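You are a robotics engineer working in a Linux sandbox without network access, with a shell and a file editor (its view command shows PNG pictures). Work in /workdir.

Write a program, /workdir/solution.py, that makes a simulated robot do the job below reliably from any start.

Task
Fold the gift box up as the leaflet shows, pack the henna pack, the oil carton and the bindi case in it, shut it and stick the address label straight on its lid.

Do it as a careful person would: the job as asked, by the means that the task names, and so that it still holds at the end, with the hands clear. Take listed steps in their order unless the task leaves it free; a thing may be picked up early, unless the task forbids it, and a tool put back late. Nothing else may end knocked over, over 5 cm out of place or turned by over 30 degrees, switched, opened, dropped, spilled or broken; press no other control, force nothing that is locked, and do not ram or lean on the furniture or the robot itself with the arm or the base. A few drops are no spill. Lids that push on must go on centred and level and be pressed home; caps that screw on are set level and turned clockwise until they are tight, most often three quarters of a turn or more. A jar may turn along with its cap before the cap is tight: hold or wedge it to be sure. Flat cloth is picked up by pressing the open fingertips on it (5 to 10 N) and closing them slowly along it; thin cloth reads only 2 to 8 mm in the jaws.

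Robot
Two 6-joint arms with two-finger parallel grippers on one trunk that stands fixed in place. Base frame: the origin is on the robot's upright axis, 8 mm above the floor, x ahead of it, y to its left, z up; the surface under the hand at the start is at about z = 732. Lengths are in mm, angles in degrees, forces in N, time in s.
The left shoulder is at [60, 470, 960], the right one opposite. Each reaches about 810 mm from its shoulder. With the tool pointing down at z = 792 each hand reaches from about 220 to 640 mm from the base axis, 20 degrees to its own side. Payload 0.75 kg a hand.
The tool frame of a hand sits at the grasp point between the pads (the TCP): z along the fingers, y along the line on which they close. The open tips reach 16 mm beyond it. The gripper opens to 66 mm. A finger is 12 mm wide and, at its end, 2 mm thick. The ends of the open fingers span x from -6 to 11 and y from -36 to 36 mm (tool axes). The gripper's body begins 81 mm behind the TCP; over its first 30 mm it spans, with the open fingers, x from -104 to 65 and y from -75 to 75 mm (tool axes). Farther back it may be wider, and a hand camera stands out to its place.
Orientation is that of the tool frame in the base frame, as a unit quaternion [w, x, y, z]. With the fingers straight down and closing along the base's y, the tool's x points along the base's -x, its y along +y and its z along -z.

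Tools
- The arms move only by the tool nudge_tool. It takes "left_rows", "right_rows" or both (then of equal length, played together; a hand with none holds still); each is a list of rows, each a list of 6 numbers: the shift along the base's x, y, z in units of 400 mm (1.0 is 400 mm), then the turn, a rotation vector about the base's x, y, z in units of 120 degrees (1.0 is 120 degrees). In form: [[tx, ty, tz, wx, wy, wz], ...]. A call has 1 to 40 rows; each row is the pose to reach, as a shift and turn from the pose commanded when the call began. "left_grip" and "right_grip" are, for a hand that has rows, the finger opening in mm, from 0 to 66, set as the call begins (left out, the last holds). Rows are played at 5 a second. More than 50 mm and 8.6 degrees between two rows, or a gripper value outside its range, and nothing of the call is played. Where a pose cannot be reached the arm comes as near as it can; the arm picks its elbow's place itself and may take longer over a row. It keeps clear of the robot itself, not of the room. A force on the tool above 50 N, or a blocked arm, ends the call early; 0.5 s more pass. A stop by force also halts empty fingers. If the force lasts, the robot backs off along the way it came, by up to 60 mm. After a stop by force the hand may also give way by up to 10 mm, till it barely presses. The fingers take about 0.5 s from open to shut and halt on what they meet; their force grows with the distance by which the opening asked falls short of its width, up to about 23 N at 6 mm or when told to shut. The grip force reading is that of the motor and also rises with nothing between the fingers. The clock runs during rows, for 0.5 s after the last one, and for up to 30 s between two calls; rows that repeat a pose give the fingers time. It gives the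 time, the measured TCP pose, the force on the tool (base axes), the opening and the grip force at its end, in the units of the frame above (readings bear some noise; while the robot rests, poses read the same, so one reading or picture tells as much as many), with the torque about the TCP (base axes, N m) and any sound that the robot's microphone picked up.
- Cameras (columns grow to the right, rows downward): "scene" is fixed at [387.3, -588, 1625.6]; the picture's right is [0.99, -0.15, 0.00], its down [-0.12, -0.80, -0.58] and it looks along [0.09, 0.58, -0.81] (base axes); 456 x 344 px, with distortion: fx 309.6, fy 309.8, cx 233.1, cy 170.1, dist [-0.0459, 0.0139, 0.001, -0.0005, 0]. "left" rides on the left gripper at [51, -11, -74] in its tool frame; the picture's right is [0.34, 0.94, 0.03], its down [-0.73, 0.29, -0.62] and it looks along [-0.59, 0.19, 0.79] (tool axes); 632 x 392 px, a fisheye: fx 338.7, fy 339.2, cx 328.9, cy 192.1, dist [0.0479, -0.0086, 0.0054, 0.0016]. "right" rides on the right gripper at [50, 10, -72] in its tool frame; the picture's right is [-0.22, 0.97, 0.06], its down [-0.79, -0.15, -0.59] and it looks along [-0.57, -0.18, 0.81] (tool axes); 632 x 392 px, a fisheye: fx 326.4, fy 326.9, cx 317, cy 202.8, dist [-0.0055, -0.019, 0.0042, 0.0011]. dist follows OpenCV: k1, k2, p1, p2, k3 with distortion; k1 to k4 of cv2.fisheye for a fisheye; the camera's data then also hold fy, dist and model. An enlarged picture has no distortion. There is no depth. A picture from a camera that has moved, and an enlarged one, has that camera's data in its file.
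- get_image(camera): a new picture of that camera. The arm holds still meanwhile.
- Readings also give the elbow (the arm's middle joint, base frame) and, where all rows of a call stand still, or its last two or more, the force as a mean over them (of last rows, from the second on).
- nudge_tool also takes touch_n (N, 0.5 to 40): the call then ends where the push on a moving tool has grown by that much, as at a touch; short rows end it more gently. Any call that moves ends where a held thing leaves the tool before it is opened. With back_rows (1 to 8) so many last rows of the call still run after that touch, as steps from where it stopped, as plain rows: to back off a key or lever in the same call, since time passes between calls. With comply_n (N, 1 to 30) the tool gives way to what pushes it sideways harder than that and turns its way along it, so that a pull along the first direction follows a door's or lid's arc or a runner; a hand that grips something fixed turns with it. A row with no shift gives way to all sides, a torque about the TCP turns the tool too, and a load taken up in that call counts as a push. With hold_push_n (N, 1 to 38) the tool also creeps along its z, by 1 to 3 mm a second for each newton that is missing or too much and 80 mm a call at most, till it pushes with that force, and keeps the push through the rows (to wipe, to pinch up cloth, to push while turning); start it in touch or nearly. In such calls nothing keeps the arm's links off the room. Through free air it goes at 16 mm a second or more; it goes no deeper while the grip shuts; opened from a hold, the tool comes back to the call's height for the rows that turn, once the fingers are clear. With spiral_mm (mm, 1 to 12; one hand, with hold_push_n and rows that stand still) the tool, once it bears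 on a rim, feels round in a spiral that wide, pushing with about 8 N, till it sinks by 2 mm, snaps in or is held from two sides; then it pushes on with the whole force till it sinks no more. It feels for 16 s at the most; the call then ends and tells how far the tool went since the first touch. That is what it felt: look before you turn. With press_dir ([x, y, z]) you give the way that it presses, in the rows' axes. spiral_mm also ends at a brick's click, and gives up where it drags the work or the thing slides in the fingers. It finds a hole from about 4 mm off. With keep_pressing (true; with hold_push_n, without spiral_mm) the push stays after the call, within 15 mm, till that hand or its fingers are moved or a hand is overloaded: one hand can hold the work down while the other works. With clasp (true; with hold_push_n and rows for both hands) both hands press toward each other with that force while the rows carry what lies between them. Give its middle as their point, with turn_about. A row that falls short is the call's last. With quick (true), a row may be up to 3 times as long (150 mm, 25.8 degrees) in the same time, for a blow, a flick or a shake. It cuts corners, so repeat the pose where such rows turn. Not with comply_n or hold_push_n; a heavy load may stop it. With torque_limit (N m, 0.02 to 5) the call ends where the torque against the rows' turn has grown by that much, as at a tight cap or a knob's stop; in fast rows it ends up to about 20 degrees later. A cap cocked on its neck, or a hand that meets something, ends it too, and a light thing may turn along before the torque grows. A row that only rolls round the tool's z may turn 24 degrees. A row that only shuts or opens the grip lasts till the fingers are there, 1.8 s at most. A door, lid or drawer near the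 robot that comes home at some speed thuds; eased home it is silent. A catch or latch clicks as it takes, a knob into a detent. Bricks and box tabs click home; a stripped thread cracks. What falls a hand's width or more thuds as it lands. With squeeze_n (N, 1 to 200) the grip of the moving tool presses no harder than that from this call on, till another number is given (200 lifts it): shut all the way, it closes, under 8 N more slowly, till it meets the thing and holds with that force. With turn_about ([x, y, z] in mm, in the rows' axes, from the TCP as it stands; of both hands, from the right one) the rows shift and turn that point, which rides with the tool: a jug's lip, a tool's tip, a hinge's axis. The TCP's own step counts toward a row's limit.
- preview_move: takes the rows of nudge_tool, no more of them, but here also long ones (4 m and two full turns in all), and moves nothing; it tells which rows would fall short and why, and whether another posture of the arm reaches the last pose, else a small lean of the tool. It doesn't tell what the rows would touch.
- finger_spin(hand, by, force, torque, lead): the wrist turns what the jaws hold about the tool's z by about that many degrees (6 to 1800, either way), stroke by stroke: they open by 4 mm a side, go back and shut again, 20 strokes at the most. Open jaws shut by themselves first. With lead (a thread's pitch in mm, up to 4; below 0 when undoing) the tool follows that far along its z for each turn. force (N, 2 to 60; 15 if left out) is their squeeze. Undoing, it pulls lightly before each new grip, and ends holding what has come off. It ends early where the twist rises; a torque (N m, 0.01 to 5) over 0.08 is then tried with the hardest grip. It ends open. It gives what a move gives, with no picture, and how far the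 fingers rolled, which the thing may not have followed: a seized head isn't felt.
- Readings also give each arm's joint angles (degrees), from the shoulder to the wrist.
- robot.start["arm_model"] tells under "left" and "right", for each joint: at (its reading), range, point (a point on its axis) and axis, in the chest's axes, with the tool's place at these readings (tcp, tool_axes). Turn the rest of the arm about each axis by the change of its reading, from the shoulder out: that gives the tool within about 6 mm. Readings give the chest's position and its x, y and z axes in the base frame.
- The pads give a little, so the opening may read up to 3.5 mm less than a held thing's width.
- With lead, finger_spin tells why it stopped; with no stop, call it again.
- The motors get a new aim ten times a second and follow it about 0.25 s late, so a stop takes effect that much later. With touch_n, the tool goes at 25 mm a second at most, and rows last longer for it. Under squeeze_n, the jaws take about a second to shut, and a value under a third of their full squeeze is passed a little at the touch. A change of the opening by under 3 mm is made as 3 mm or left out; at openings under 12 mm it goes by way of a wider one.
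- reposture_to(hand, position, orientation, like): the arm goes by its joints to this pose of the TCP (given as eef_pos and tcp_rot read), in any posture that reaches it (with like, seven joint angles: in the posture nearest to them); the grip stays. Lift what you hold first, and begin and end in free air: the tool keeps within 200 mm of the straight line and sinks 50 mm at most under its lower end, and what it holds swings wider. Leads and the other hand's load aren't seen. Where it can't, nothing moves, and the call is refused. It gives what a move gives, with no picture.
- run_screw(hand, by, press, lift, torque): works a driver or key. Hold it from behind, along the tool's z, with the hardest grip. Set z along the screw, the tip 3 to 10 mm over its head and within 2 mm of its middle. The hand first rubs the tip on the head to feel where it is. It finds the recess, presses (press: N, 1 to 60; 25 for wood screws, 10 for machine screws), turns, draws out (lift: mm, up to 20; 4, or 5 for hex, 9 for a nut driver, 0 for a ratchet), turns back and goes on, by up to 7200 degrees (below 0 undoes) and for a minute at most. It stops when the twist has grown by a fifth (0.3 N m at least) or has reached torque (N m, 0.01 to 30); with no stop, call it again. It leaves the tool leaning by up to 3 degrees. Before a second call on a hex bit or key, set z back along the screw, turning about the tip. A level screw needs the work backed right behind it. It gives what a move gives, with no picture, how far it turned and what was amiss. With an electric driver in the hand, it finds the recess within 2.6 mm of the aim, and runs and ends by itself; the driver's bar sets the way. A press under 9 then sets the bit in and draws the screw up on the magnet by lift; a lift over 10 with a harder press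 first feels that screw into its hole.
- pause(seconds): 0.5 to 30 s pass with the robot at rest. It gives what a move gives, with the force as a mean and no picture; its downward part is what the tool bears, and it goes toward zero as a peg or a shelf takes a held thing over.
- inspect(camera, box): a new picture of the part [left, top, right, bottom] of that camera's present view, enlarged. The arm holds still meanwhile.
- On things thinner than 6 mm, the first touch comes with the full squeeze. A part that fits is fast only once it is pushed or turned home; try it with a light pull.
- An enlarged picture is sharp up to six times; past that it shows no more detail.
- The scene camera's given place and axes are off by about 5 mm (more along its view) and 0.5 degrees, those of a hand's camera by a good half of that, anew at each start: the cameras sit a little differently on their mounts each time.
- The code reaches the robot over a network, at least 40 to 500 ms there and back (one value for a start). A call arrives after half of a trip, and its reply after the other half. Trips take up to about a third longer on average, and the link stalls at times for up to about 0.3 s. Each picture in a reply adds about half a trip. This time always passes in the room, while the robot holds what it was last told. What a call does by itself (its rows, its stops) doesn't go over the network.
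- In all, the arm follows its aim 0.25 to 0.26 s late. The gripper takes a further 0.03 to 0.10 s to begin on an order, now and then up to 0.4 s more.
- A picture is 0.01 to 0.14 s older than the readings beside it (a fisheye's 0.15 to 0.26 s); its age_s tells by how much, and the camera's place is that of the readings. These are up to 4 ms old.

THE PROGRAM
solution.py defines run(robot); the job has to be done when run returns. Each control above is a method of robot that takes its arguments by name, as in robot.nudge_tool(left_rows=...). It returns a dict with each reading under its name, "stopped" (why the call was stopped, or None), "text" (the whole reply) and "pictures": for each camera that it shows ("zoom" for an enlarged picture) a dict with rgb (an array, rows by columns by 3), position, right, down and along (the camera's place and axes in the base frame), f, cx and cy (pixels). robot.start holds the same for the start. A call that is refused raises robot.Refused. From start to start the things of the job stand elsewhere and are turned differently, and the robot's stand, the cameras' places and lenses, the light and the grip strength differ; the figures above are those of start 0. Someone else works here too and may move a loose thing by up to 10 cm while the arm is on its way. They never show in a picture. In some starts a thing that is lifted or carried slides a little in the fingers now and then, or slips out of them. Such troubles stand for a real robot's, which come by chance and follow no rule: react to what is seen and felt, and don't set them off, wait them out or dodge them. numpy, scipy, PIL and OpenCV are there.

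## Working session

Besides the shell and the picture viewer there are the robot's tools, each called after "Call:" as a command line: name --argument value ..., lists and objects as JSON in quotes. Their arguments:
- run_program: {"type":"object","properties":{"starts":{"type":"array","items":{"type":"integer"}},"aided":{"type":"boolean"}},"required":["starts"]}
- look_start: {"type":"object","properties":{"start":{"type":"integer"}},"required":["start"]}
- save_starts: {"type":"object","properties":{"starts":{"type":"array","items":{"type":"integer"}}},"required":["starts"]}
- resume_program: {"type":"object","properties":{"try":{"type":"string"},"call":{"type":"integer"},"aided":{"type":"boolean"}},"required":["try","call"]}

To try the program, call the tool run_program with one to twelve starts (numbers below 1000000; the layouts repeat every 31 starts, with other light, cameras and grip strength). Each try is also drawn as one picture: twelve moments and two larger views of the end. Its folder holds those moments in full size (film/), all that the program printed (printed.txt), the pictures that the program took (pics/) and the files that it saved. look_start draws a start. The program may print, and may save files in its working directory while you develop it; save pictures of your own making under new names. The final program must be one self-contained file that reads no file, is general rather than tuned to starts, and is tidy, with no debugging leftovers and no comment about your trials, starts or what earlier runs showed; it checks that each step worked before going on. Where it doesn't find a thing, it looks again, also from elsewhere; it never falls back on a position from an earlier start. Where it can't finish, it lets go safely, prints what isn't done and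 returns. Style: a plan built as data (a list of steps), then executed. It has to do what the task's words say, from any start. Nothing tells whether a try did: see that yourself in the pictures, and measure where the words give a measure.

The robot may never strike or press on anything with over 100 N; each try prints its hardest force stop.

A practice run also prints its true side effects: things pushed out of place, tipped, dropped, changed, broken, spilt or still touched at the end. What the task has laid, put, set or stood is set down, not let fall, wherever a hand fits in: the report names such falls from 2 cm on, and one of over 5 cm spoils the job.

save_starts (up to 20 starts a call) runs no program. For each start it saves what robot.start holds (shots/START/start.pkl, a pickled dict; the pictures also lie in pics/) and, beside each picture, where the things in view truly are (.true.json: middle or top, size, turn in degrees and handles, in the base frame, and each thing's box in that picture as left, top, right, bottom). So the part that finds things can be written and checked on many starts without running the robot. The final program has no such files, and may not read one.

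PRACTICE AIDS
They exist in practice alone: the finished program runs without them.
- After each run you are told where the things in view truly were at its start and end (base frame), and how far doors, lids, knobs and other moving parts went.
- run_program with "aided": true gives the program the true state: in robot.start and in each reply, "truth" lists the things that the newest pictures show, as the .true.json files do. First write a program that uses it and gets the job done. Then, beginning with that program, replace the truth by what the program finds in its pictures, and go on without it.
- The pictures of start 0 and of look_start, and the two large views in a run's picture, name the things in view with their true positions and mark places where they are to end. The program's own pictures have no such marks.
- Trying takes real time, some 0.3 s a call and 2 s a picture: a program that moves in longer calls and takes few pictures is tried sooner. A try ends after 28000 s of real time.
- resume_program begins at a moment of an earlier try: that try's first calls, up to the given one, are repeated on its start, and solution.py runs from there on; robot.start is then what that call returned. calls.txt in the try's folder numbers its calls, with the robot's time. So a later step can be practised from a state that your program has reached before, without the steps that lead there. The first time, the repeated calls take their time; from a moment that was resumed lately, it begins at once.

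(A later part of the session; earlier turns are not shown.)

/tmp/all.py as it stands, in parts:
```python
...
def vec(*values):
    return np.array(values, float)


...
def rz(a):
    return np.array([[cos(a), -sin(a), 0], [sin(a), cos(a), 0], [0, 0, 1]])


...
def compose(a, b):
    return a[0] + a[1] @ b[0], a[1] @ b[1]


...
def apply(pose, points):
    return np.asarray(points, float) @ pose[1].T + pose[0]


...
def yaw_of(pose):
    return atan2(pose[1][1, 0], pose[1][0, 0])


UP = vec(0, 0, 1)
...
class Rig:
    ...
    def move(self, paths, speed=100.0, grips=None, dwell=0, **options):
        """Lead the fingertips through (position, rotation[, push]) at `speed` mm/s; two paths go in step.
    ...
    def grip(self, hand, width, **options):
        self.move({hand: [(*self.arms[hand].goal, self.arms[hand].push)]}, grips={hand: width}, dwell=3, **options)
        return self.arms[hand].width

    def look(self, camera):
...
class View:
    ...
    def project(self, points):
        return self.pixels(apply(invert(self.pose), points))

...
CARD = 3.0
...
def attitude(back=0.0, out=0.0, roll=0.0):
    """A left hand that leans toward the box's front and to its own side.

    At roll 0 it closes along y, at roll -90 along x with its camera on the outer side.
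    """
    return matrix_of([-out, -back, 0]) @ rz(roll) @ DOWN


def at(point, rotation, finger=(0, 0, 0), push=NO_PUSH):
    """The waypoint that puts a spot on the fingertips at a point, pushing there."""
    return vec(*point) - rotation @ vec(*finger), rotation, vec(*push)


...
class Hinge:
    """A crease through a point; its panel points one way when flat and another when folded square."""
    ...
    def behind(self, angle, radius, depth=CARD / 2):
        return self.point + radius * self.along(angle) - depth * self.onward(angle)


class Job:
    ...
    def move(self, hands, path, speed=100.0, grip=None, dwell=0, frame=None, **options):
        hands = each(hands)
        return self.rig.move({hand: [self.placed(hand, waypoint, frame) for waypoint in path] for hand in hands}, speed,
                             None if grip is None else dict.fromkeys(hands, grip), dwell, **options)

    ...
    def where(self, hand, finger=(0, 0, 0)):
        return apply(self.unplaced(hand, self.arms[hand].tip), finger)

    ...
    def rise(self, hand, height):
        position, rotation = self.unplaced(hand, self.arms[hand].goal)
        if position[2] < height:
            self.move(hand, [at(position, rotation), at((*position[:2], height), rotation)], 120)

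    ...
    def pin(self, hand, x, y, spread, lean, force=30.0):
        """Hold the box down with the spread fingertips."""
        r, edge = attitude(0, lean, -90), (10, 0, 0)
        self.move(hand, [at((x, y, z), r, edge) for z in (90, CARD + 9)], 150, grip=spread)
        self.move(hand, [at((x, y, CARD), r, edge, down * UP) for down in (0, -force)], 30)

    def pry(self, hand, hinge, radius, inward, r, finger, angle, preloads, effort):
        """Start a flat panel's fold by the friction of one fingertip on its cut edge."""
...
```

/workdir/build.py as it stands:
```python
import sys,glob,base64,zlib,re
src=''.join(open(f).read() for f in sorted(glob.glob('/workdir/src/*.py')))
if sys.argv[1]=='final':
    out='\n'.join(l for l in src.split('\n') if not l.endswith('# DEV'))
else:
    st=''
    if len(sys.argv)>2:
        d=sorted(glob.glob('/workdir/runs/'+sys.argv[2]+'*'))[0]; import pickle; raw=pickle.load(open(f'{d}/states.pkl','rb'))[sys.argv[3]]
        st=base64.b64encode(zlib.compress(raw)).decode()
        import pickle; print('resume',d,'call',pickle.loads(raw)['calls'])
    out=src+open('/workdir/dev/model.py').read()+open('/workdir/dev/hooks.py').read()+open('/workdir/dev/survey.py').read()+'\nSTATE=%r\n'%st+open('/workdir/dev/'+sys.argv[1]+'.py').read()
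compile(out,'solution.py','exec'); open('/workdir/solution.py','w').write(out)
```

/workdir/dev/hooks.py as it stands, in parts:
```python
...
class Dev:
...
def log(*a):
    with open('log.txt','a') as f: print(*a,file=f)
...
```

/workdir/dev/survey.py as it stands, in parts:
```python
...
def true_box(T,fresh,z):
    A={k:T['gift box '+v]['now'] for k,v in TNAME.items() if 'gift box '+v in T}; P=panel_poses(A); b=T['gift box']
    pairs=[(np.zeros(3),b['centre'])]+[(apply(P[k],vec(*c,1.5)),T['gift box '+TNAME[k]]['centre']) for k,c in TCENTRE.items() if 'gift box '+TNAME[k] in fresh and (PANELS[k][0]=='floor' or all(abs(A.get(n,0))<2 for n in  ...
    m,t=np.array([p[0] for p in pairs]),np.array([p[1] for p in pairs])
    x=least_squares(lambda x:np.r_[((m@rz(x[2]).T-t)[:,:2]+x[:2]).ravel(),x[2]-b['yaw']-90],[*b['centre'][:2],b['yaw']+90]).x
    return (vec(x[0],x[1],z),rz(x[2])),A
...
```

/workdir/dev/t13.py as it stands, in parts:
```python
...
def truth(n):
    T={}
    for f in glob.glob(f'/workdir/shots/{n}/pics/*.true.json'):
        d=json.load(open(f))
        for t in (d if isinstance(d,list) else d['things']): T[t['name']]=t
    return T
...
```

Call:
resume_program --try "056_start0" --call 67 --aided true

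```text
start 0: the program ran to its end; ended at 149 s after 42 calls; force stops 0; side effects: none; picture: runs/057_start0/film.png
truly, at the start (base frame, mm): gift box middle [367.0, 45.0, 734.0], turned -72.0 degrees; henna pack middle [540.0, 341.0, 749.0], turned 67.0 degrees; gift box inside top [371.0, 46.0, 735.0], turned -72.0 degrees; oil carton middle [470.0, 352.0, 752.0], turned 85.0 degrees; bindi case middle [412.0, 369.0, 748.0], turned 121.0 degrees; address label middle [425.0, -357.0, 808.0], turned -62.0 degrees; gift box right front ear middle [326.0, -80.0, 734.0], turned to -0.0 degrees (shut 90.0, open 0.0); gift box right outer wall middle [402.0, -65.0, 734.0], turned to -0.0 degrees (shut 90.0, open 0.0); gift box right wall top middle [411.0, -93.0, 734.0], turned to -0.0 degrees (shut 90.0, open 0.0); gift box right inner wall middle [419.0, -121.0, 734.0], turned to -0.0 degrees (shut 90.0, open 0.0); gift box front wall middle [293.0, 22.0, 734.0], turned to 0.0 degrees (shut 90.0, open 0.0); gift box right back ear middle [472.0, -34.0, 734.0], turned to 0.0 degrees (shut 90.0, open 0.0); gift box back wall middle [441.0, 69.0, 734.0], turned to -0.0 degrees (shut 90.0, open 0.0); gift box left inner wall middle [314.0, 211.0, 734.0], turned to -0.0 degrees (shut 90.0, open 0.0); gift box right lid wing middle [544.0, 0.0, 734.0], turned to 0.0 degrees (shut 90.0, open 0.0); gift box left wall top middle [323.0, 183.0, 734.0], turned to -0.0 degrees (shut 90.0, open 0.0)
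truly, at the end (base frame, mm): gift box middle [364.0, 44.0, 734.0], turned -72.0 degrees; henna pack middle [540.0, 341.0, 749.0], turned 67.0 degrees; gift box inside top [367.0, 45.0, 735.0], turned -72.0 degrees; oil carton middle [470.0, 352.0, 752.0], turned 85.0 degrees; bindi case middle [412.0, 369.0, 748.0], turned 121.0 degrees; address label middle [425.0, -357.0, 808.0], turned -62.0 degrees; gift box right wall top middle [407.0, -94.0, 734.0], turned to 0.0 degrees (shut 90.0, open 0.0); gift box left wall top middle [320.0, 182.0, 734.0], turned to -0.3 degrees (shut 90.0, open 0.0); gift box right inner wall middle [416.0, -122.0, 734.0], turned to 0.2 degrees (shut 90.0, open 0.0); gift box left inner wall middle [311.0, 210.0, 734.0], turned to 0.3 degrees (shut 90.0, open 0.0); gift box right outer wall middle [398.0, -66.0, 734.0], turned to -0.0 degrees (shut 90.0, open 0.0); gift box left outer wall middle [329.0, 153.0, 734.0], turned to 0.0 degrees (shut 90.0, open 0.0); gift box right back ear middle [469.0, -35.0, 734.0], turned to 0.0 degrees (shut 90.0, open 0.0); gift box left back ear middle [404.0, 169.0, 734.0], turned to 0.0 degrees (shut 90.0, open 0.0); gift box right front ear middle [323.0, -82.0, 734.0], turned to 0.0 degrees (shut 90.0, open 0.0); gift box left front ear middle [258.0, 123.0, 734.0], turned to 0.0 degrees (shut 90.0, open 0.0)
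truly, parts that move: gift box right front ear turns from 90 (shut) to 0 (open) degrees: -0 at the start, -0 to -0 on the way, 0 at the end; gift box right outer wall turns from 90 (shut) to 0 (open) degrees: -0 at the start, -0 to -0 on the way, -0 at the end; gift box right wall top turns from 90 (shut) to 0 (open) degrees: -0 at the start, -0.2 to -0 on the way, 0 at the end; gift box right inner wall turns from 90 (shut) to 0 (open) degrees: -0 at the start, -0 to 0.3 on the way, 0.2 at the end; gift box front wall turns from 90 (shut) to 0 (open) degrees: 0 at the start, 0 to 0 on the way, 0 at the end; gift box right back ear turns from 90 (shut) to 0 (open) degrees: 0 at the start, 0 to 0 on the way, 0 at the end; gift box back wall turns from 90 (shut) to 0 (open) degrees: -0 at the start, -0 to -0 on the way, -0 at the end; gift box left inner wall turns from 90 (shut) to 0 (open) degrees: -0 at the start, -0 to 0.3 on the way, 0.3 at the end
```

```bash
cd /workdir && ./L 057 30 200
```

```text
runs/057_start0
12:22
#71 L [30 148 3] e[-20 0.6 -1.8] F[-18 12 22] w20 R [30 -148 3] e[-3.7 2.7 -2.3] F[-10 -2 10] w23 | box[367,45,734] y18 t0 
RESULT 0 0 24 [ 0.1 -0.2  0. ]
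#77 L [-10 140 4] e[-1.9 2.9 -1.2] F[6 -1 4] w24 R [-10 -140 4] e[-2.3 -2.2 -1.8] F[8 3 6] w25 | box[366,45,734] 
RESULT 8 0 24 [-0.7 -0.2  0. ]
#83 L [30 155 4] e[-4.2 -1.8 -2.4] F[-8 3 10] w24 R [30 -155 4] e[-3 1.8 -2.6] F[-7 0 9] w24 |  
RESULT -10 0 24 [0.3 0.1 0. ]
#89 L [-10 141 7] e[-0.8 2.4 -1.1] F[5 -1 4] w24 R [-10 -141 7] e[-1.9 -2.9 -2.2] F[8 1 4] w24 |  
RESULT 24 0 24 [-0.8  0.1  0. ]
#95 L [30 143 10] e[-3.7 -2.2 -1.3] F[-6 0 10] w23 R [30 -143 10] e[-0.6 1.4 -3 ] F[-4 2 6] w24 |  
RESULT 45 0 24 [ 0. -0.  0.]
#101 L [-10 148 3] e[-1.2 2.9 -0.9] F[6 -2 4] w0 R [-10 -148 3] e[-2.1 -2.5 -1.7] F[8 1 4] w0 | box[364,44,734] 
RESULT 0 0 0 [-2.1 -0.2  0. ]
#107 L [30 148 3] e[-21.3 1.5 -1.8] F[-20 13 25] w0 R [30 -148 3] e[-5.2 2.6 -2.3] F[-11 -2 12] w0 |  
RESULT 0 10 0 [-0. -0.  0.]
END box[364, 44, 734] y18 t0 
```

```bash
cd /workdir && cat > dev/e61.py <<'E'
def tbox(): return true_box(Dev.truth,Dev.fresh,Dev.truth['gift box']['centre'][2]-1.5)
def reloc(job):
    job.rig.look('scene'); b,A=tbox(); b=compose(job.G,b); job.box=(vec(*b[0][:2],job.box[0][2]),rz(yaw_of(b)))
def experiment(job):
    Dev.quiet=True
    rig=job.rig; hand='right'
    rig.grip(hand,30)
    v=rig.look(hand); u=v.project(apply(job.arms[hand].tip,vec(2,0,-12)))
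    rgb=rig.robot.inspect(camera=hand,box=[int(x) for x in np.clip(np.r_[u-[100,62],u+[100,62]],0,[631,391,631,391])])['pictures']['zoom']['rgb']
    cv2.imwrite('s01_fingers.png',np.asarray(rgb,np.uint8)[...,::-1])
    for back in (7,0,-5,-10,15):
        reloc(job)
        job.pin('left',15,55,66,45)
        hinge, r, finger = Hinge((-51.6, 10, CARD / 2), (-1, 0, 0)), attitude(back,10,-90), (2, -33, 0)
        finger=(10,-33,0)
        Dev.quiet=False; log('BACK',back)
        job.pry(hand, hinge, 52.1, (1, 0, 0), r, finger, 18, (10, 9), 3.8)
        Dev.quiet=True
        job.move(hand, [at(hinge.behind(18, 66), r, finger)], 60)
        job.rise('left',40)
E
python3 build.py e61 056_start6 s4
```

```text
resume /workdir/runs/056_start6 call 87
```

Call:
resume_program --try "056_start6" --call 87 --aided true

```text
start 6: the program ran to its end; ended at 267 s after 59 calls; force stops 0; side effects: none; picture: runs/058_start6/film.png
truly, at the start (base frame, mm): gift box middle [293.0, -26.0, 736.0], turned -83.0 degrees; henna pack middle [431.0, 285.0, 751.0], turned 56.0 degrees; gift box inside top [297.0, -26.0, 737.0], turned -83.0 degrees; oil carton middle [380.0, 329.0, 753.0], turned 7.0 degrees; bindi case middle [370.0, 414.0, 752.0], turned 83.0 degrees; address label middle [292.0, -371.0, 810.0], turned -116.0 degrees; gift box back wall middle [371.0, -17.0, 736.0], turned to -0.0 degrees (shut 90.0, open 0.0); gift box right back ear middle [383.0, -123.0, 736.0], turned to 0.0 degrees (shut 90.0, open 0.0); gift box right outer wall middle [307.0, -140.0, 736.0], turned to -0.0 degrees (shut 90.0, open 0.0); gift box lid middle [446.0, -7.0, 736.0], turned to -0.0 degrees (shut 90.0, open 0.0); gift box right wall top middle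 [311.0, -170.0, 736.0], turned to -0.0 degrees (shut 90.0, open 0.0); gift box front wall middle [216.0, -36.0, 736.0], turned to 0.0 degrees (shut 90.0, open 0.0); gift box right lid wing middle [459.0, -102.0, 736.0], turned to 0.0 degrees (shut 90.0, open 0.0); gift box left back ear middle [356.0, 90.0, 736.0], turned to 0.0 degrees (shut 90.0, open 0.0); gift box right front ear middle [230.0, -142.0, 736.0], turned to -0.0 degrees (shut 90.0, open 0.0); gift box left outer wall middle [279.0, 88.0, 736.0], turned to -0.0 degrees (shut 90.0, open 0.0)
truly, at the end (base frame, mm): gift box middle [370.0, -16.0, 736.0], turned -96.0 degrees; henna pack middle [431.0, 285.0, 751.0], turned 56.0 degrees; gift box inside top [374.0, -17.0, 737.0], turned -96.0 degrees; oil carton middle [380.0, 329.0, 753.0], turned 7.0 degrees; bindi case middle [370.0, 414.0, 752.0], turned 83.0 degrees; address label middle [292.0, -371.0, 810.0], turned -116.0 degrees; gift box front wall middle [292.0, -9.0, 736.0], turned to 0.1 degrees (shut 90.0, open 0.0); gift box left outer wall middle [381.0, 98.0, 736.0], turned to 0.1 degrees (shut 90.0, open 0.0); gift box left back ear middle [457.0, 83.0, 736.0], turned to 0.0 degrees (shut 90.0, open 0.0); gift box left wall top middle [384.0, 128.0, 736.0], turned to 0.2 degrees (shut 90.0, open 0.0); gift box back wall middle [448.0, -24.0, 736.0], turned to 0.0 degrees (shut 90.0, open 0.0); gift box right front ear middle [283.0, -115.0, 736.0], turned to 0.1 degrees (shut 90.0, open 0.0); gift box left front ear middle [304.0, 98.0, 736.0], turned to 0.1 degrees (shut 90.0, open 0.0); gift box left inner wall middle [387.0, 157.0, 736.0], turned to -0.0 degrees (shut 90.0, open 0.0); gift box right outer wall middle [358.0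, -131.0, 736.0], turned to 0.1 degrees (shut 90.0, open 0.0); gift box left lid wing middle [534.0, 64.0, 736.0], turned to 0.0 degrees (shut 90.0, open 0.0)
truly, parts that move: gift box back wall turns from 90 (shut) to 0 (open) degrees: -0 at the start, -0 to -0 on the way, 0 at the end; gift box right back ear turns from 90 (shut) to 0 (open) degrees: 0 at the start, 0 to 0 on the way, 0 at the end; gift box right outer wall turns from 90 (shut) to 0 (open) degrees: -0 at the start, -0 to 0.2 on the way, 0.1 at the end; gift box lid turns from 90 (shut) to 0 (open) degrees: -0 at the start, -0 to -0 on the way, -0 at the end; gift box right wall top turns from 90 (shut) to 0 (open) degrees: -0 at the start, -0 to 0.2 on the way, 0.2 at the end; gift box front wall turns from 90 (shut) to 0 (open) degrees: 0 at the start, 0 to 13.6 on the way, 0.1 at the end; gift box right lid wing turns from 90 (shut) to 0 (open) degrees: 0 at the start, 0 to 0 on the way, 0 at the end; gift box left back ear turns from 90 (shut) to 0 (open) degrees: 0 at the start, 0 to 0 on the way, 0 at the end
```

```bash
cd /workdir && COLS=1 W=900 ./L 058 50 200 | grep -v 'e\[.*F\[.*| *$'
```

```text
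runs/058_start6
12:28
  miss [-1.57  1.2  -4.3 ]
BACK 0
#104 R [-75 -0 10] e[-1.5 -1.2 -0.7] F[0 1 2] w66 | box[366,-20,736] 
  set [27.89  7.03  0.26]
#107 R [-42 -0 4] e[11.4 -4.9 -0.3] F[-5 -3 -2] w66 GAP -2 mount/mount | box[367,-20,736] 
  set [11.32  4.64 -0.69]
  set [ 2.91  4.37 -0.38]
  set [-0.16  3.83 -0.89]
  miss [ -2.14   6.25 -13.35]
BACK -5
  set [26.5   8.34  0.47]
#119 R [-44 0 6] e[4.5 -4.2 0.2] F[-10 -8 -4] w66 GAP -3 mount/mount | box[367,-19,736] 
  set [ 4.67  4.86 -0.39]
  set [ 1.28  3.13 -0.94]
  set [-0.37  2.28 -1.69]
  miss [ -3.72   4.97 -10.63]
BACK -10
#128 R [-75 0 4] e[-0.6 -1 5.1] F[-2 -4 10] w66 | box[367,-18,736] 
  set [17.87  5.69  0.03]
#131 R [-53 0 9] e[1.7 -2.4 -0.7] F[-9 -3 -3] w66 GAP -3 mount/mount | box[368,-18,736] y-6 
  set [ 1.94  3.21 -1.27]
  set [ 0.7   2.77 -1.52]
#133 R [-49 0 9] e[-0.4 -1.3 -0.7] F[-10 -3 -2] w66 GAP -3 mount/mount | box[368,-17,736] 
  set [ 0.02  2.66 -1.36]
  miss [-2.39  3.78 -7.77]
BACK 15
#141 R [-76 -1 10] e[-0.2 -0.6 -0 ] F[0 2 12] w66 | y-7 
#142 R [-72 -1 10] e[1.1 -1.9 -0.5] F[-8 -2 -2] w66 | box[370,-17,736] y-6 
  set [ 1.02  1.56 -0.43]
  set [-0.45  1.51 -0.5 ]
#144 R [-68 -1 26] e[-1.1 -1.7 -4.5] F[-8 2 -6] w66 | F=14 
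  miss [-1.06  1.72 -4.47]
END box[370, -16, 736] y-6 t0 
```

View /workdir/pics/m.png

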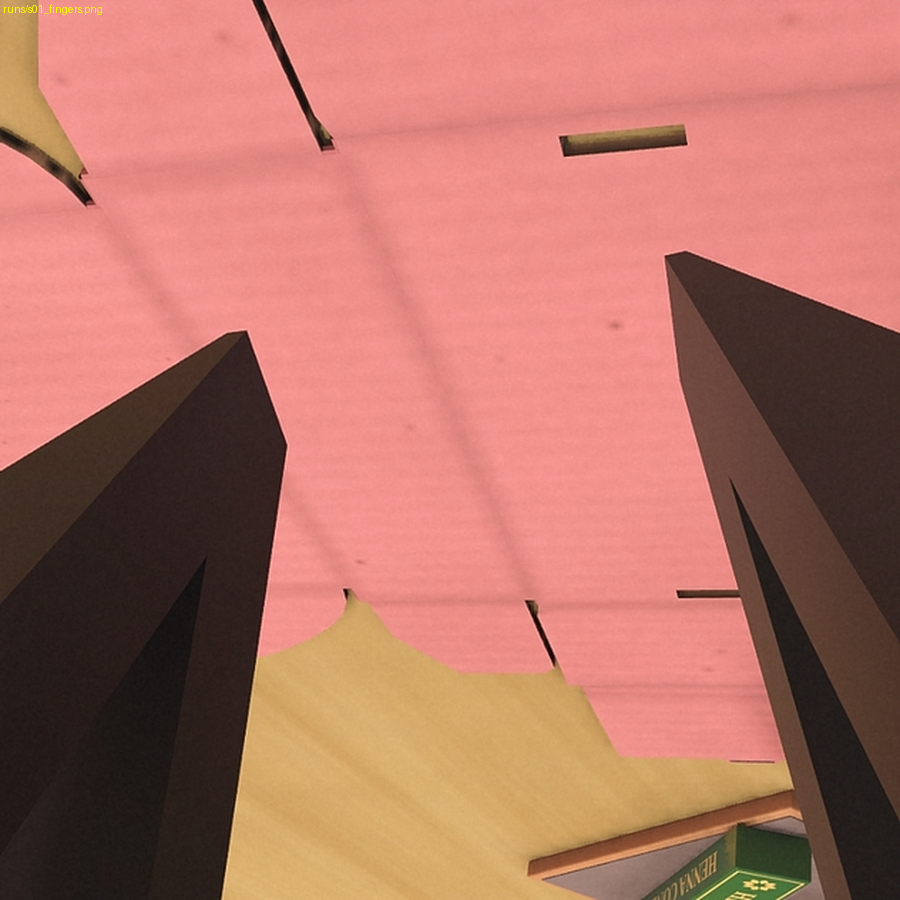

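```bash
cd /workdir && sed -n '1,9p' runs/058_start6/log.txt | cut -c1-150; tail -9 runs/058_start6/log.txt | cut -c1-150; for s in 9 14; do awk '/checkpoint s4/,/checkpoint s5/' runs/056_start$s/log.txt | cut -c1-150 | sed -n '5,14p'; done;  awk '/CHECK FAILED/,0' runs/056_start6/log.txt | grep -E '^#.* R |set|miss' | cut -c1-150
```

```text
BACK 7
#94 R [-75 -1 14] e[-1.7 0.7 2.3] F[1 -0 2] w66 | box[365,-21,736] y-8 t0 
#95 R [-75 -1 6] e[-2.1 -1.1 -0.8] F[1 -0 7] w66 |  
#96 R [-71 -1 5] e[1.4 -1.5 -0.1] F[-9 -1 -0] w66 | box[367,-21,736] y-7 
  set [ 1.31  1.25 -0.04]
#97 R [-69 -1 5] e[-0.5 -1.3 -0.1] F[-9 -3 0] w66 |  
  set [-0.6   1.16 -0.04]
#98 R [-67 -1 21] e[-1.5 -1.3 -4.4] F[-8 0 -6] w66 | F=13 
  miss [-1.57  1.2  -4.3 ]
#140 R [-76 -1 18] e[-0.4 -0.2 0.4] F[1 1 1] w66 |  
#141 R [-76 -1 10] e[-0.2 -0.6 -0 ] F[0 2 12] w66 | y-7 
#142 R [-72 -1 10] e[1.1 -1.9 -0.5] F[-8 -2 -2] w66 | box[370,-17,736] y-6 
  set [ 1.02  1.56 -0.43]
#143 R [-71 -1 10] e[-0.4 -1.5 -0.6] F[-10 -1 -2] w66 |  
  set [-0.45  1.51 -0.5 ]
#144 R [-68 -1 26] e[-1.1 -1.7 -4.5] F[-8 2 -6] w66 | F=14 
  miss [-1.06  1.72 -4.47]
END box[370, -16, 736] y-6 t0 
#90 L [-75 30 12] e[-0.1 -0.9 0.5] F[2 -1 2] w66 |  
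#91 L [-75 30 4] e[-0.4 -0.2 0.1] F[1 -1 11] w66 |  
#92 L [-71 30 4] e[3.3 1.6 0.1] F[-8 0 -2] w66 | box[375,49,750] y-5 
  set [3.28 1.51 0.05]
#93 L [-67 30 4] e[-0.4 1.3 -0.2] F[-11 5 -2] w66 |  
  set [-0.43  1.51 -0.16]
#94 L [-33 30 55] e[-1.1 1.2 -0.9] F[-9 7 4] w66 | box[375,48,750] F=70 
  miss [-1.14  1.28 -0.75]
#95 L [-61 30 53] e[0.4 -0.2 -1.1] F[5 -5 -2] w66 | F=35 
  survey 3 500 of 535
#110 L [-75 30 12] e[-0.3 0.3 -1.5] F[1 -1 1] w66 |  
#111 L [-75 30 4] e[-0.1 1.1 -0.2] F[2 -1 11] w66 |  
#112 L [-71 30 4] e[0.2 1.6 -0.1] F[-10 2 -2] w66 | box[379,47,750] y2 
  set [ 0.24  1.95 -0.05]
#113 L [-36 30 54] e[-3.6 1.9 -2.5] F[-9 7 3] w66 | box[380,47,750] F=65 
  miss [-3.57  2.32 -2.32]
#114 L [-65 30 53] e[0.7 -1 -0.7] F[3 -6 -1] w66 | F=32 
  survey 3 437 of 481
  seen [377.  43.] 1.4 err [0.2 0.2] -0.4 F 31/32
== checkpoint s5 call 124 t 202 cpu 10 box[379, 47, 750] y2 t0 F=32?
#107 R [-75 -30 12] e[-0.9 -0.8 -0.5] F[1 1 2] w66 |  
#108 R [-75 -30 4] e[-1.3 -1 -0.6] F[0 1 12] w66 |  
#109 R [-71 -30 3] e[2.7 -2.1 -0.5] F[-9 -3 -1] w66 | box[369,-20,736] y-6 
  set [ 2.74  1.95 -0.5 ]
#110 R [-68 -30 3] e[-0.5 -1.8 -0.6] F[-9 -2 2] w66 |  
  set [-0.47  1.88 -0.52]
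#111 R [-33 -30 54] e[11.5 -6.5 -1.6] F[-3 -4 -1] w66 GAP 4 mount/mount | box[370,-21,736] y-5 
  miss [11.53  6.01 -1.96]
#112 R [-62 -30 52] e[-0.6 -1.1 -0.9] F[2 6 -2] w66 |  
#125 R [-75 -30 12] e[-2.5 -0 -0.5] F[1 1 2] w66 |  
#126 R [-75 -30 4] e[-2.7 -1.2 -0.5] F[-1 -2 11] w66 |  
#127 R [-71 -30 4] e[1.9 -2.9 -0.5] F[-12 -5 -2] w66 | box[370,-20,736] 
  set [ 1.9   2.68 -0.52]
#128 R [-69 -30 4] e[-0.3 -2.8 -0.7] F[-11 -5 0] w66 | box[371,-20,736] 
  set [-0.34  2.69 -0.52]
#129 R [-34 -30 54] e[11.3 -6.3 -1.8] F[-4 -6 1] w66 GAP 3 mount/mount | box[372,-20,736] y-4 F=4 
  miss [11.32  5.65 -1.91]
#130 R [-63 -30 52] e[0.5 -0.3 -2.4] F[3 7 -2] w66 |  
```

```bash
cd /workdir && for s in 2 9 14; do awk '/checkpoint s5/,/checkpoint s8/' runs/056_start$s/log.txt | grep -E 'box\[|set|miss|GAP|F=|B=' | cut -c1-135; echo; done; awk '/checkpoint s8/,/CHECK/' runs/056_start14/log.txt | cut -c1-170 | head -14;  for s in 2 9; do awk '/checkpoint s8/,/checkpoint s10/' runs/056_start$s/log.txt | grep -E 'box\[|GAP|e=' | cut -c1-135; done
```

```text
== checkpoint s5 call 105 t 185 cpu 8 box[374, -42, 734] y-3 t0 F=31?
#109 R [14 -25 34] e[-1.5 0.9 1.8] F[-6 -5 7] w66 | y-2 F=135 Lfe=-1 Rfe=-1 
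#111 R [-47 -38 83] e[-0.1 0.9 -1.1] F[2 4 -2] w66 | F=81 
== checkpoint s6 call 120 t 226 cpu 10 box[374, -41, 734] y-3 t0 F=81? Lfe=-1 Rfe=-1
#121 L [-9 64 20] e[1.1 0.9 -1 ] F[-4 3 4] w26 | box[374,-41,734] y-3 
  set [-1.34 -4.5   2.06]
#126 R [223 -35 10] e[-0.1 3.3 4.2] F[-2 -7 0] w66 | box[375,-40,734] y-1 B=1 
  set [ 0.01 -3.35  3.9 ]
#127 R [223 -31 10] e[0.5 0.5 0.5] F[1 -6 -2] w66 | box[376,-40,734] 
  set [ 0.7  -0.47  0.45]
#128 R [190 -31 111] e[-0.7 3.4 -0.5] F[8 4 -3] w66 | box[377,-40,734] y0 B=31 lid=12 
  miss [-0.6  -3.41 -0.75]
#129 R [221 -36 18] e[0.4 -1.1 1.1] F[-5 -5 2] w66 | B=8 lid=-2 
#130 R [221 -28 18] e[0.3 0.7 4.8] F[-6 -9 2] w66 | box[378,-39,734] 
#131 R [-55 -49 137] e[3 -0.9 0.2] F[9 7 -4] w66 | box[377,-40,734] B=112 Lw=-28 
#133 R [124 -150 122] e[1.4 0.3 -1.1] F[6 2 -2] w66 | box[376,-40,734] y-1 B=62 Lw=-14 
== checkpoint s7 call 142 t 289 cpu 12 box[376, -40, 734] y-1 t0 F=81? B=62? lid=1? Lfe=-1 Lw=-14 Rfe=-1
#148 R [75 -130 200] e[0.2 0.1 0.3] F[6 3 -0] w50 | box[375,-40,734] lid=12 Lbe=-1 
== checkpoint s8 call 157 t 332 cpu 14 box[375, -40, 734] y-1 t0 F=81? B=62? lid=1? Lfe=-1 Lbe=-1 Lw=-14 Rfe=-1 Rbe=-1

== checkpoint s5 call 105 t 187 cpu 8 box[375, 49, 750] y-5 t0 F=35?
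#106 R [45 -63 19] e[-2.5 0.5 -1.1] F[-4 -3 2] w66 | box[375,49,750] 
#109 L [14 25 34] e[-0 0.2 2.1] F[-10 6 8] w66 | F=137 Lfe=-3 Rfe=-3 
#111 L [-47 38 83] e[1.1 -1.4 0.2] F[4 -3 -2] w66 | F=82 
== checkpoint s6 call 120 t 228 cpu 10 box[375, 48, 750] y-5 t0 F=82?
#121 R [-9 -64 20] e[-4.2 -0.5 -0.6] F[-3 -3 2] w26 | box[375,48,750] 
#125 L [223 40 10] e[-1.2 -6.8 3.5] F[3 3 -1] w66 | box[377,47,750] y-6 
  set [-1.02 -6.79  3.24]
#126 L [223 33 10] e[-0.5 -2.9 0.6] F[-2 7 -1] w66 | box[378,47,750] y-7 
  set [-0.47 -2.93  0.5 ]
#127 L [223 29 10] e[1.3 -2.5 0.5] F[8 -1 -2] w66 | box[378,46,750] 
  set [ 1.41 -2.48  0.35]
#128 L [223 26 10] e[0.7 -0.5 0.3] F[-0 8 -1] w66 | box[379,46,750] 
  set [ 0.83 -0.47  0.31]
#129 L [190 26 110] e[-0.7 -4.4 -2.9] F[11 -3 -3] w66 | box[381,44,750] y-9 B=33 lid=11 flap=-5 
  miss [-0.28 -4.26 -2.97]
#130 L [221 32 18] e[2 -0.5 2.4] F[-5 3 2] w66 | B=8 lid=-2 flap=-1 
#132 L [-55 44 137] e[4.9 1 0.4] F[8 -3 -3] w66 | box[378,46,750] y-7 B=111 lid=14 Rw=-23 
#134 L [124 150 122] e[-1.5 1.7 -1.6] F[3 -1 -2] w66 | box[376,47,750] y-6 B=62 Rw=-10 
== checkpoint s7 call 143 t 294 cpu 12 box[376, 47, 750] y-6 t0 F=82? B=62? lid=1? Rw=-10
#149 L [75 130 200] e[0.2 1.4 -1.9] F[6 -2 -1] w50 | B=81 lid=12 Rbe=-1 
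== checkpoint s8 call 158 t 338 cpu 14 box[376, 47, 750] y-6 t0 F=82? B=81? lid=1? Lbe=-1 Rbe=-1? Rw=-10

== checkpoint s5 call 124 t 202 cpu 10 box[379, 47, 750] y2 t0 F=32?
#125 R [45 -63 19] e[-0.5 0.8 -0.2] F[-3 -3 2] w66 | box[379,47,750] 
#128 L [14 25 34] e[-3.4 0.6 -0.3] F[-8 5 8] w66 | box[380,47,750] F=136 Lfe=-2 Rfe=-2 
#130 L [-47 38 83] e[0.6 -0.5 0.3] F[4 -5 -3] w66 | F=82 
== checkpoint s6 call 139 t 241 cpu 12 box[380, 47, 750] y2 t0 F=82?
#144 L [223 40 10] e[-0.4 -1.3 1.2] F[3 3 -2] w66 | box[380,46,750] 
  set [-0.22 -1.36  1.06]
#145 L [223 38 10] e[0.9 -1.8 2 ] F[6 1 -2] w66 | box[381,46,750] y1 
  set [ 0.97 -1.93  1.68]
#146 L [223 36 10] e[0.4 -1.8 1.9] F[2 5 -2] w66 | box[382,46,750] 
  set [ 0.46 -1.82  1.69]
#147 L [223 33 10] e[0.9 -1.5 1 ] F[7 -0 -2] w66 | box[382,45,750] y0 
  set [ 1.1  -1.53  0.61]
#148 L [190 31 110] e[-1 -3.2 2.7] F[10 -3 -2] w66 | box[384,44,750] y-1 B=32 lid=12 
  miss [-0.42 -3.18  2.36]
#149 L [221 37 18] e[0.1 1.3 -0.3] F[-7 5 2] w66 | B=8 lid=-2 
#151 L [-55 49 136] e[5.3 1.5 1.4] F[7 -6 -3] w66 | box[383,45,750] y0 B=111 lid=13 Rw=-24 
#153 L [124 150 122] e[0.9 0.8 -0.3] F[6 -2 -2] w66 | box[381,46,750] y1 B=61 Rw=-11 
== checkpoint s7 call 162 t 303 cpu 14 box[381, 46, 750] y1 t0 F=82? B=61? lid=1? Rw=-11
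#164 R [-8 -143 8] e[-0.4 -1.4 1.4] F[-0 -1 36] w26 | box[382,47,750] 
#166 L [-103 50 93] e[0.3 0.6 -0.2] F[2 -1 2] w50 | box[382,47,751] lid=14 Rbe=-2 
#168 L [75 130 200] e[0.4 -0.7 1.2] F[6 -3 -1] w50 | box[382,47,750] B=81 lid=13 Rbe=-1 
== checkpoint s8 call 177 t 344 cpu 16 box[382, 47, 750] y1 t0 F=82? B=81? lid=1? Rbe=-1 Rw=-11

== checkpoint s8 call 177 t 344 cpu 16 box[382, 47, 750] y1 t0 F=82? B=81? lid=1? Rbe=-1 Rw=-11
#### 8 fold in the left ears
#178 R [-0 -102 18] e[0.1 -1.9 -1.6] F[-3 -3 2] w60 | lid=1 
#179 R [-0 -102 9] e[1.6 -0.4 1.1] F[4 5 28] w60 | box[383,48,750] B=80 
#180 L [80 116 17] e[-1.5 1.2 -2.1] F[-4 3 2] w0 | Lbe=-1 
#181 L [35 60 22] e[1.5 0.9 -1.4] F[-4 2 3] w0 | B=72 Lbe=147 
#183 L [27 150 84] e[-0.7 0.3 -0.9] F[4 -2 -2] w0 | Lbe=88 
#184 L [-79 116 19] e[-0.8 2.3 -2 ] F[-2 2 2] w0 |  
#185 L [-34 60 21] e[17.3 37.1 -4.3] F[-2 0 2] w0 | box[398,35,752] y-2 t1 Lfe=36 Lo=-4 Lt=3 Rfe=-8 ['stops so far: 1, the hardest at 54 N', 'stopped in row 13 (left hand
TROUBLE Traceback (most recent call last):
  File "solution.py", line 1711, in carry_out
    step.action()
    ~~~~~~~~~~~^^
  File "solution.py", line 1672, in <lambda>
== checkpoint s8 call 157 t 332 cpu 14 box[375, -40, 734] y-1 t0 F=81? B=62? lid=1? Lfe=-1 Lbe=-1 Lw=-14 Rfe=-1 Rbe=-1
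#158 R [-0 -102 18] e[-0.4 -1.6 -1.6] F[-2 -1 2] w60 | B=81 lid=1 Rbe=-1 
#161 L [34 60 22] e[4 0.7 0.1] F[-4 3 3] w0 | B=70 Lbe=145 Rbe=-2 
#163 L [27 150 83] e[-0.8 0.3 -0.9] F[4 -3 -4] w0 | Lbe=87 
#165 L [-34 60 22] e[1.9 10.7 -8 ] F[1 6 2] w0 | box[388,-53,736] y-4 t1 F=72 Lfe=152 Ro=1 
#167 L [-27 150 83] e[0.3 -0.6 0.5] F[3 -3 -2] w0 | box[387,-52,734] t0 F=68 Lfe=95 
== checkpoint s9 call 176 t 391 cpu 17 box[387, -50, 734] y-4 t0 F=68? B=71? lid=1? Lfe=94 Lbe=87? Lw=-14? Rbe=-2
#177 L [-0 102 18] e[0.1 1.3 0.2] F[-3 2 2] w60 | box[387,-50,734] B=71 Lfe=94 
#180 R [39 -60 25] e[2.4 -1 -0.9] F[-3 -3 3] w0 | box[387,-49,734] B=74 Rbe=148 
#182 R [32 -150 88] e[0.2 0.7 0.4] F[4 2 -2] w0 | Rbe=88 
#184 R [-39 -60 25] e[-4.8 1 -2.1] F[1 -0 2] w0 | F=74 Rfe=160 
#186 R [-32 -150 88] e[-0.4 0.8 0.7] F[3 2 -3] w0 | F=72 Rfe=97 
== checkpoint s10 call 195 t 452 cpu 20 box[386, -49, 734] y-4 t0 F=71? B=74? Lfe=94 Lbe=87 Lw=-14 Rfe=97 Rbe=88
== checkpoint s8 call 158 t 338 cpu 14 box[376, 47, 750] y-6 t0 F=82? B=81? lid=1? Lbe=-1 Rbe=-1? Rw=-10
#159 R [-0 -102 18] e[-1.4 -1.5 -0.1] F[-2 -2 2] w60 | lid=1 Lbe=-1 
#162 L [34 60 22] e[2.5 0.9 0.6] F[-6 2 3] w0 | B=72 Lbe=142 Rbe=-2 
#164 L [27 150 84] e[0.6 -0.5 -1.2] F[4 -3 -2] w0 | Lbe=85 
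#166 L [-33 60 21] e[-4.9 -1 -1.9] F[3 1 2] w0 | box[382,42,750] y-7 F=73 Lfe=165 Lt=1 Rfe=-1 
#168 L [-26 150 82] e[0.2 -0.5 -0.1] F[4 -2 -2] w0 | F=72 Lfe=99 
== checkpoint s9 call 177 t 398 cpu 17 box[382, 43, 750] y-7 t0 F=71? B=72? lid=1? Lfe=99 Lbe=85? Lt=1 Rfe=-1 Rbe=-1? Rw=-10
#178 L [-0 102 18] e[1.3 0.6 1.8] F[-2 2 2] w60 | box[382,43,750] F=71 Rbe=-1 
#181 R [38 -60 25] e[1.5 -1.1 0 ] F[-4 -2 2] w0 | B=71 Rbe=147 
#183 R [31 -150 87] e[-0.3 1.2 -0.5] F[4 3 -2] w0 | Rbe=88 
#185 R [-38 -60 25] e[-5.8 2.3 -0.6] F[1 -2 2] w0 | F=75 Rfe=162 
#187 R [-31 -150 88] e[-1.4 0.7 0.3] F[3 4 -3] w0 | Rfe=97 
== checkpoint s10 call 196 t 460 cpu 20 box[382, 43, 750] y-7 t0 F=73? B=71? lid=1? Lfe=99 Lbe=85? Lt=1 Rfe=97 Rbe=88 Rw=-10
```

```bash
cd /workdir
cat > dev/e62.py <<'E'
def experiment(job):
    hand='right'
    r = attitude(14, -7, -180)
    z=job.where(hand)[2]
    for sq in (14,9,6,4):
        heard=job.move(hand, [at((-3, 85, z-1), r, push=-30 * UP)], 25, dwell=4, squeeze_n=sq)
        log('  squeeze',sq,job.rig.reply['right_gripper_force'])
        if 'click' in heard or job.where(hand)[2]<z-5: break
    job.rig.move({hand: [(*job.arms[hand].tip, -4 * UP)]})
    job.rig.grip(hand, 30, squeeze_n=200)
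    job.move(hand, [at((-3, 85, 66), r)], 80)
E
python3 build.py e62 056_start9 247
```

```text
resume /workdir/runs/056_start9 call 247
```

Call:
resume_program --try "056_start9" --call 247 --aided true

```text
start 9: the program ran to its end; ended at 586 s after 7 calls; force stops 0; side effects: bk box left front ear is still touched; bk box left back ear is still touched; picture: runs/059_start9/film.png
truly, at the start (base frame, mm): gift box middle [356.0, 79.0, 750.0], turned -119.0 degrees; henna pack middle [260.0, 308.0, 765.0], turned -14.0 degrees; gift box inside top [360.0, 77.0, 752.0], turned -119.0 degrees; oil carton middle [314.0, 393.0, 767.0], turned -103.0 degrees; bindi case middle [326.0, 472.0, 764.0], turned -25.0 degrees; address label middle [417.0, -300.0, 824.0], turned -65.0 degrees; gift box right outer wall middle [301.0, -22.0, 750.0], turned to -0.0 degrees (shut 90.0, open 0.0); gift box right wall top middle [287.0, -48.0, 750.0], turned to -0.0 degrees (shut 90.0, open 0.0); gift box right front ear middle [238.0, 22.0, 750.0], turned to -0.0 degrees (shut 90.0, open 0.0); gift box right inner wall middle [273.0, -74.0, 750.0], turned to 0.0 degrees (shut 90.0, open 0.0); gift box right back ear middle [372.0, -52.0, 750.0], turned to 0.0 degrees (shut 90.0, open 0.0); gift box front wall middle [288.0, 116.0, 750.0], turned to 0.0 degrees (shut 90.0, open 0.0); gift box back wall middle [425.0, 42.0, 750.0], turned to -0.0 degrees (shut 90.0, open 0.0); gift board middle [287.0, 398.0, 752.0], turned 172.0 degrees; gift box right lid wing middle [446.0, -80.0, 750.0], turned to 0.0 degrees (shut 90.0, open 0.0); gift box lid middle [492.0, 5.0, 750.0], turned to -0.0 degrees (shut 90.0, open 0.0)
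truly, at the end (base frame, mm): gift box middle [383.0, 42.0, 750.0], turned -97.0 degrees; henna pack middle [260.0, 308.0, 765.0], turned -14.0 degrees; gift box inside top [387.0, 42.0, 752.0], turned -97.0 degrees; oil carton middle [314.0, 393.0, 767.0], turned -103.0 degrees; bindi case middle [326.0, 472.0, 764.0], turned -25.0 degrees; address label middle [417.0, -300.0, 824.0], turned -65.0 degrees; gift box right wall top middle [371.0, -49.0, 805.0], turned to 54.9 degrees (shut 90.0, open 0.0); gift box right inner wall middle [374.0, -24.0, 794.0], turned to 72.8 degrees (shut 90.0, open 0.0); gift box left front ear middle [364.0, 126.0, 775.0], turned to 100.9 degrees (shut 90.0, open 0.0); gift box left back ear middle [422.0, 124.0, 775.0], turned to 88.2 degrees (shut 90.0, open 0.0); gift box right outer wall middle [371.0, -48.0, 777.0], turned to 83.2 degrees (shut 90.0, open 0.0); gift box right front ear middle [344.0, -38.0, 775.0], turned to 89.4 degrees (shut 90.0, open 0.0); gift box right lid wing middle [423.0, -59.0, 854.0], turned to -10.5 degrees (shut 90.0, open 0.0); gift box right back ear middle [400.0, -46.0, 775.0], turned to 89.2 degrees (shut 90.0, open 0.0); gift box left lid wing middle [444.0, 131.0, 854.0], turned to -1.5 degrees (shut 90.0, open 0.0); gift box left outer wall middle [397.0, 156.0, 751.0], turned to 1.0 degrees (shut 90.0, open 0.0)
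truly, parts that move: gift box right outer wall turns from 90 (shut) to 0 (open) degrees: -0 at the start, -0 to 90.1 on the way, 83.2 at the end; gift box right wall top turns from 90 (shut) to 0 (open) degrees: -0 at the start, -0.7 to 79.1 on the way, 54.9 at the end; gift box right front ear turns from 90 (shut) to 0 (open) degrees: -0 at the start, -6.8 to 162.2 on the way, 89.4 at the end; gift box right inner wall turns from 90 (shut) to 0 (open) degrees: 0 at the start, 0 to 111.2 on the way, 72.8 at the end; gift box right back ear turns from 90 (shut) to 0 (open) degrees: 0 at the start, -5.4 to 147.4 on the way, 89.2 at the end; gift box front wall turns from 90 (shut) to 0 (open) degrees: 0 at the start, 0 to 137.9 on the way, 91.5 at the end; gift box back wall turns from 90 (shut) to 0 (open) degrees: -0 at the start, -0 to 111.4 on the way, 91.7 at the end; gift box right lid wing turns from 90 (shut) to 0 (open) degrees: 0 at the start, -23.1 to 0 on the way, -10.5 at the end
```

```bash
cd /workdir && ./L 059 30 200
```

```text
runs/059_start9
12:42
#248 R [-3 -85 14] e[2.3 -0.9 0.4] F[3 7 31] w9 | box[383,42,750] y-7 t0 F=92 B=92 Lfe=101 Lbe=88 Lo=1 Lt=1 Lw=-2 Rfe=90 Rbe=90 Ro=90 Rt=70 Ri=110 Rw=-10 
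  squeeze 14 12.7
#249 R [-3 -85 14] e[2.3 -0.9 0.3] F[3 8 30] w9 |  
  squeeze 9 12.9
#250 R [-3 -85 14] e[2.3 -0.9 0.3] F[4 6 29] w9 |  
  squeeze 6 13.3
#251 R [-3 -85 14] e[2.3 -0.9 0.3] F[3 7 28] w9 |  
  squeeze 4 12.6
#252 R [-1 -86 15] e[-0.2 -0.1 0.4] F[1 2 0] w9 |  
#253 R [-1 -86 15] e[0.2 1.7 0.2] F[0 3 -2] w30 | Rbe=89 Ro=89 Rt=66 Ri=99 
#254 R [-3 -85 66] e[1.3 0.1 2.7] F[0 -1 -2] w30 | Rfe=89 Ro=83 Rt=55 Ri=73 
END box[383, 42, 750] y-7 t0 F=92? B=92? Lfe=101 Lbe=88 Lo=1 Lt=1? Lw=-2 Rfe=89 Rbe=89 Ro=83 Rt=55 Ri=73 Rw=-10
```

```bash
cd /workdir && cat > dev/e62.py <<'E'
def experiment(job):
    hand='right'
    z=job.where(hand)[2]
    heard=''
    for back,lean,sq in ((14,-7,14),(14,-12,14),(14,-16,14),(6,-7,14),(20,-7,14),(14,-7,8),(14,-7,5)):
        r = attitude(back, lean, -180)
        heard=job.move(hand, [at((-3, 85, z-1), r, push=-30 * UP)], 25, dwell=4, squeeze_n=sq,grip=0 if sq<14 else None)
        log('  ',back,lean,'squeeze',sq,job.rig.reply['right_gripper_force'])
    job.rig.move({hand: [(*job.arms[hand].tip, -4 * UP)]})
    job.rig.grip(hand, 30, squeeze_n=200)
    job.move(hand, [at((-3, 85, 66), r)], 80)
E
python3 build.py e62 056_start9 247
```

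```text
resume /workdir/runs/056_start9 call 247
```

Call:
resume_program --try "056_start9" --call 247 --aided true

```text
start 9: the program ran to its end; ended at 594 s after 10 calls; force stops 0; side effects: bk box left front ear is still touched; bk box left back ear is still touched; picture: runs/060_start9/film.png
truly, at the start (base frame, mm): gift box middle [356.0, 79.0, 750.0], turned -119.0 degrees; henna pack middle [260.0, 308.0, 765.0], turned -14.0 degrees; gift box inside top [360.0, 77.0, 752.0], turned -119.0 degrees; oil carton middle [314.0, 393.0, 767.0], turned -103.0 degrees; bindi case middle [326.0, 472.0, 764.0], turned -25.0 degrees; address label middle [417.0, -300.0, 824.0], turned -65.0 degrees; gift box right outer wall middle [301.0, -22.0, 750.0], turned to -0.0 degrees (shut 90.0, open 0.0); gift box right wall top middle [287.0, -48.0, 750.0], turned to -0.0 degrees (shut 90.0, open 0.0); gift box right front ear middle [238.0, 22.0, 750.0], turned to -0.0 degrees (shut 90.0, open 0.0); gift box right inner wall middle [273.0, -74.0, 750.0], turned to 0.0 degrees (shut 90.0, open 0.0); gift box right back ear middle [372.0, -52.0, 750.0], turned to 0.0 degrees (shut 90.0, open 0.0); gift box front wall middle [288.0, 116.0, 750.0], turned to 0.0 degrees (shut 90.0, open 0.0); gift box back wall middle [425.0, 42.0, 750.0], turned to -0.0 degrees (shut 90.0, open 0.0); gift board middle [287.0, 398.0, 752.0], turned 172.0 degrees; gift box right lid wing middle [446.0, -80.0, 750.0], turned to 0.0 degrees (shut 90.0, open 0.0); gift box lid middle [492.0, 5.0, 750.0], turned to -0.0 degrees (shut 90.0, open 0.0)
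truly, at the end (base frame, mm): gift box middle [383.0, 42.0, 750.0], turned -97.0 degrees; henna pack middle [260.0, 308.0, 765.0], turned -14.0 degrees; gift box inside top [386.0, 42.0, 752.0], turned -97.0 degrees; bindi case middle [326.0, 472.0, 764.0], turned -25.0 degrees; address label middle [417.0, -300.0, 824.0], turned -65.0 degrees; gift box right wall top middle [372.0, -42.0, 804.0], turned to 79.8 degrees (shut 90.0, open 0.0); gift box left back ear middle [422.0, 124.0, 775.0], turned to 88.1 degrees (shut 90.0, open 0.0); gift box left front ear middle [364.0, 126.0, 775.0], turned to 101.0 degrees (shut 90.0, open 0.0); gift box right inner wall middle [372.0, -38.0, 779.0], turned to 99.3 degrees (shut 90.0, open 0.0); gift box right outer wall middle [371.0, -45.0, 777.0], turned to 90.3 degrees (shut 90.0, open 0.0); gift box right lid wing middle [423.0, -60.0, 854.0], turned to -10.5 degrees (shut 90.0, open 0.0); gift box right back ear middle [400.0, -46.0, 775.0], turned to 89.7 degrees (shut 90.0, open 0.0); gift box left lid wing middle [445.0, 131.0, 854.0], turned to -1.5 degrees (shut 90.0, open 0.0); gift box left outer wall middle [397.0, 156.0, 751.0], turned to 1.0 degrees (shut 90.0, open 0.0); gift box back wall middle [433.0, 36.0, 777.0], turned to 91.5 degrees (shut 90.0, open 0.0); gift box front wall middle [332.0, 49.0, 776.0], turned to 91.4 degrees (shut 90.0, open 0.0)
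truly, parts that move: gift box right outer wall turns from 90 (shut) to 0 (open) degrees: -0 at the start, -0 to 90.5 on the way, 90.3 at the end; gift box right wall top turns from 90 (shut) to 0 (open) degrees: -0 at the start, -0 to 79.8 on the way, 79.8 at the end; gift box right front ear turns from 90 (shut) to 0 (open) degrees: -0 at the start, -0 to -0 on the way, -0 at the end; gift box right inner wall turns from 90 (shut) to 0 (open) degrees: 0 at the start, 0 to 111.2 on the way, 99.3 at the end; gift box right back ear turns from 90 (shut) to 0 (open) degrees: 0 at the start, 0 to 90 on the way, 89.7 at the end; gift box front wall turns from 90 (shut) to 0 (open) degrees: 0 at the start, 0 to 91.6 on the way, 91.4 at the end; gift box back wall turns from 90 (shut) to 0 (open) degrees: -0 at the start, -0 to 91.6 on the way, 91.5 at the end; gift box right lid wing turns from 90 (shut) to 0 (open) degrees: 0 at the start, -10.5 to 0 on the way, -10.5 at the end
```

```bash
cd /workdir && ./L 060 30 200
```

```text
runs/060_start9
12:43
#248 R [-3 -85 14] e[2.1 -1 0.5] F[2 3 26] w9 | box[383,42,750] y-7 t0 F=92 B=92 Lfe=101 Lbe=88 Lo=1 Lt=1 Lw=-2 Rfe=90 Rbe=90 Ro=90 Rt=69 Ri=111 Rw=-10 
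   14 -7 squeeze 14 12.6
#249 R [-3 -85 14] e[2.1 -2.5 -0.2] F[-2 -7 24] w13 | Rt=70 Ri=110 
   14 -12 squeeze 14 13.7
#250 R [-3 -85 14] e[2.1 -3.4 -0.9] F[1 -1 23] w16 | Rt=77 Ri=103 
   14 -16 squeeze 14 14.3
#251 R [-3 -85 14] e[0.2 -1.1 -3.6] F[5 11 14] w9 |  
   6 -7 squeeze 14 11.9
#252 R [-3 -85 14] e[0.1 -1.1 -5.3] F[6 9 10] w9 | Rt=78 Ri=102 
   20 -7 squeeze 14 12.0
#253 R [-3 -85 14] e[-0.1 -1 -6.1] F[-0 -0 19] w10 | Rt=79 Ri=101 
   14 -7 squeeze 8 8.8
#254 R [-3 -85 14] e[-0.5 -1.2 -8 ] F[4 6 17] w10 | Rt=80 ['heard: click']
   14 -7 squeeze 5 6.0
#255 R [-3 -86 6] e[-0.1 0.2 0.1] F[2 6 -1] w10 |  
#256 R [-3 -86 6] e[0.7 2.1 1 ] F[3 6 -3] w30 | F=91 Ri=99 
#257 R [-3 -85 66] e[1.3 -0.1 2.1] F[1 -1 -2] w30 |  
END box[383, 42, 750] y-7 t0 F=91? B=92 Lfe=101 Lbe=88 Lo=1 Lt=1? Lw=-2 Rfe=90? Rbe=90 Ro=90 Rt=80 Ri=99 Rw=-10
```

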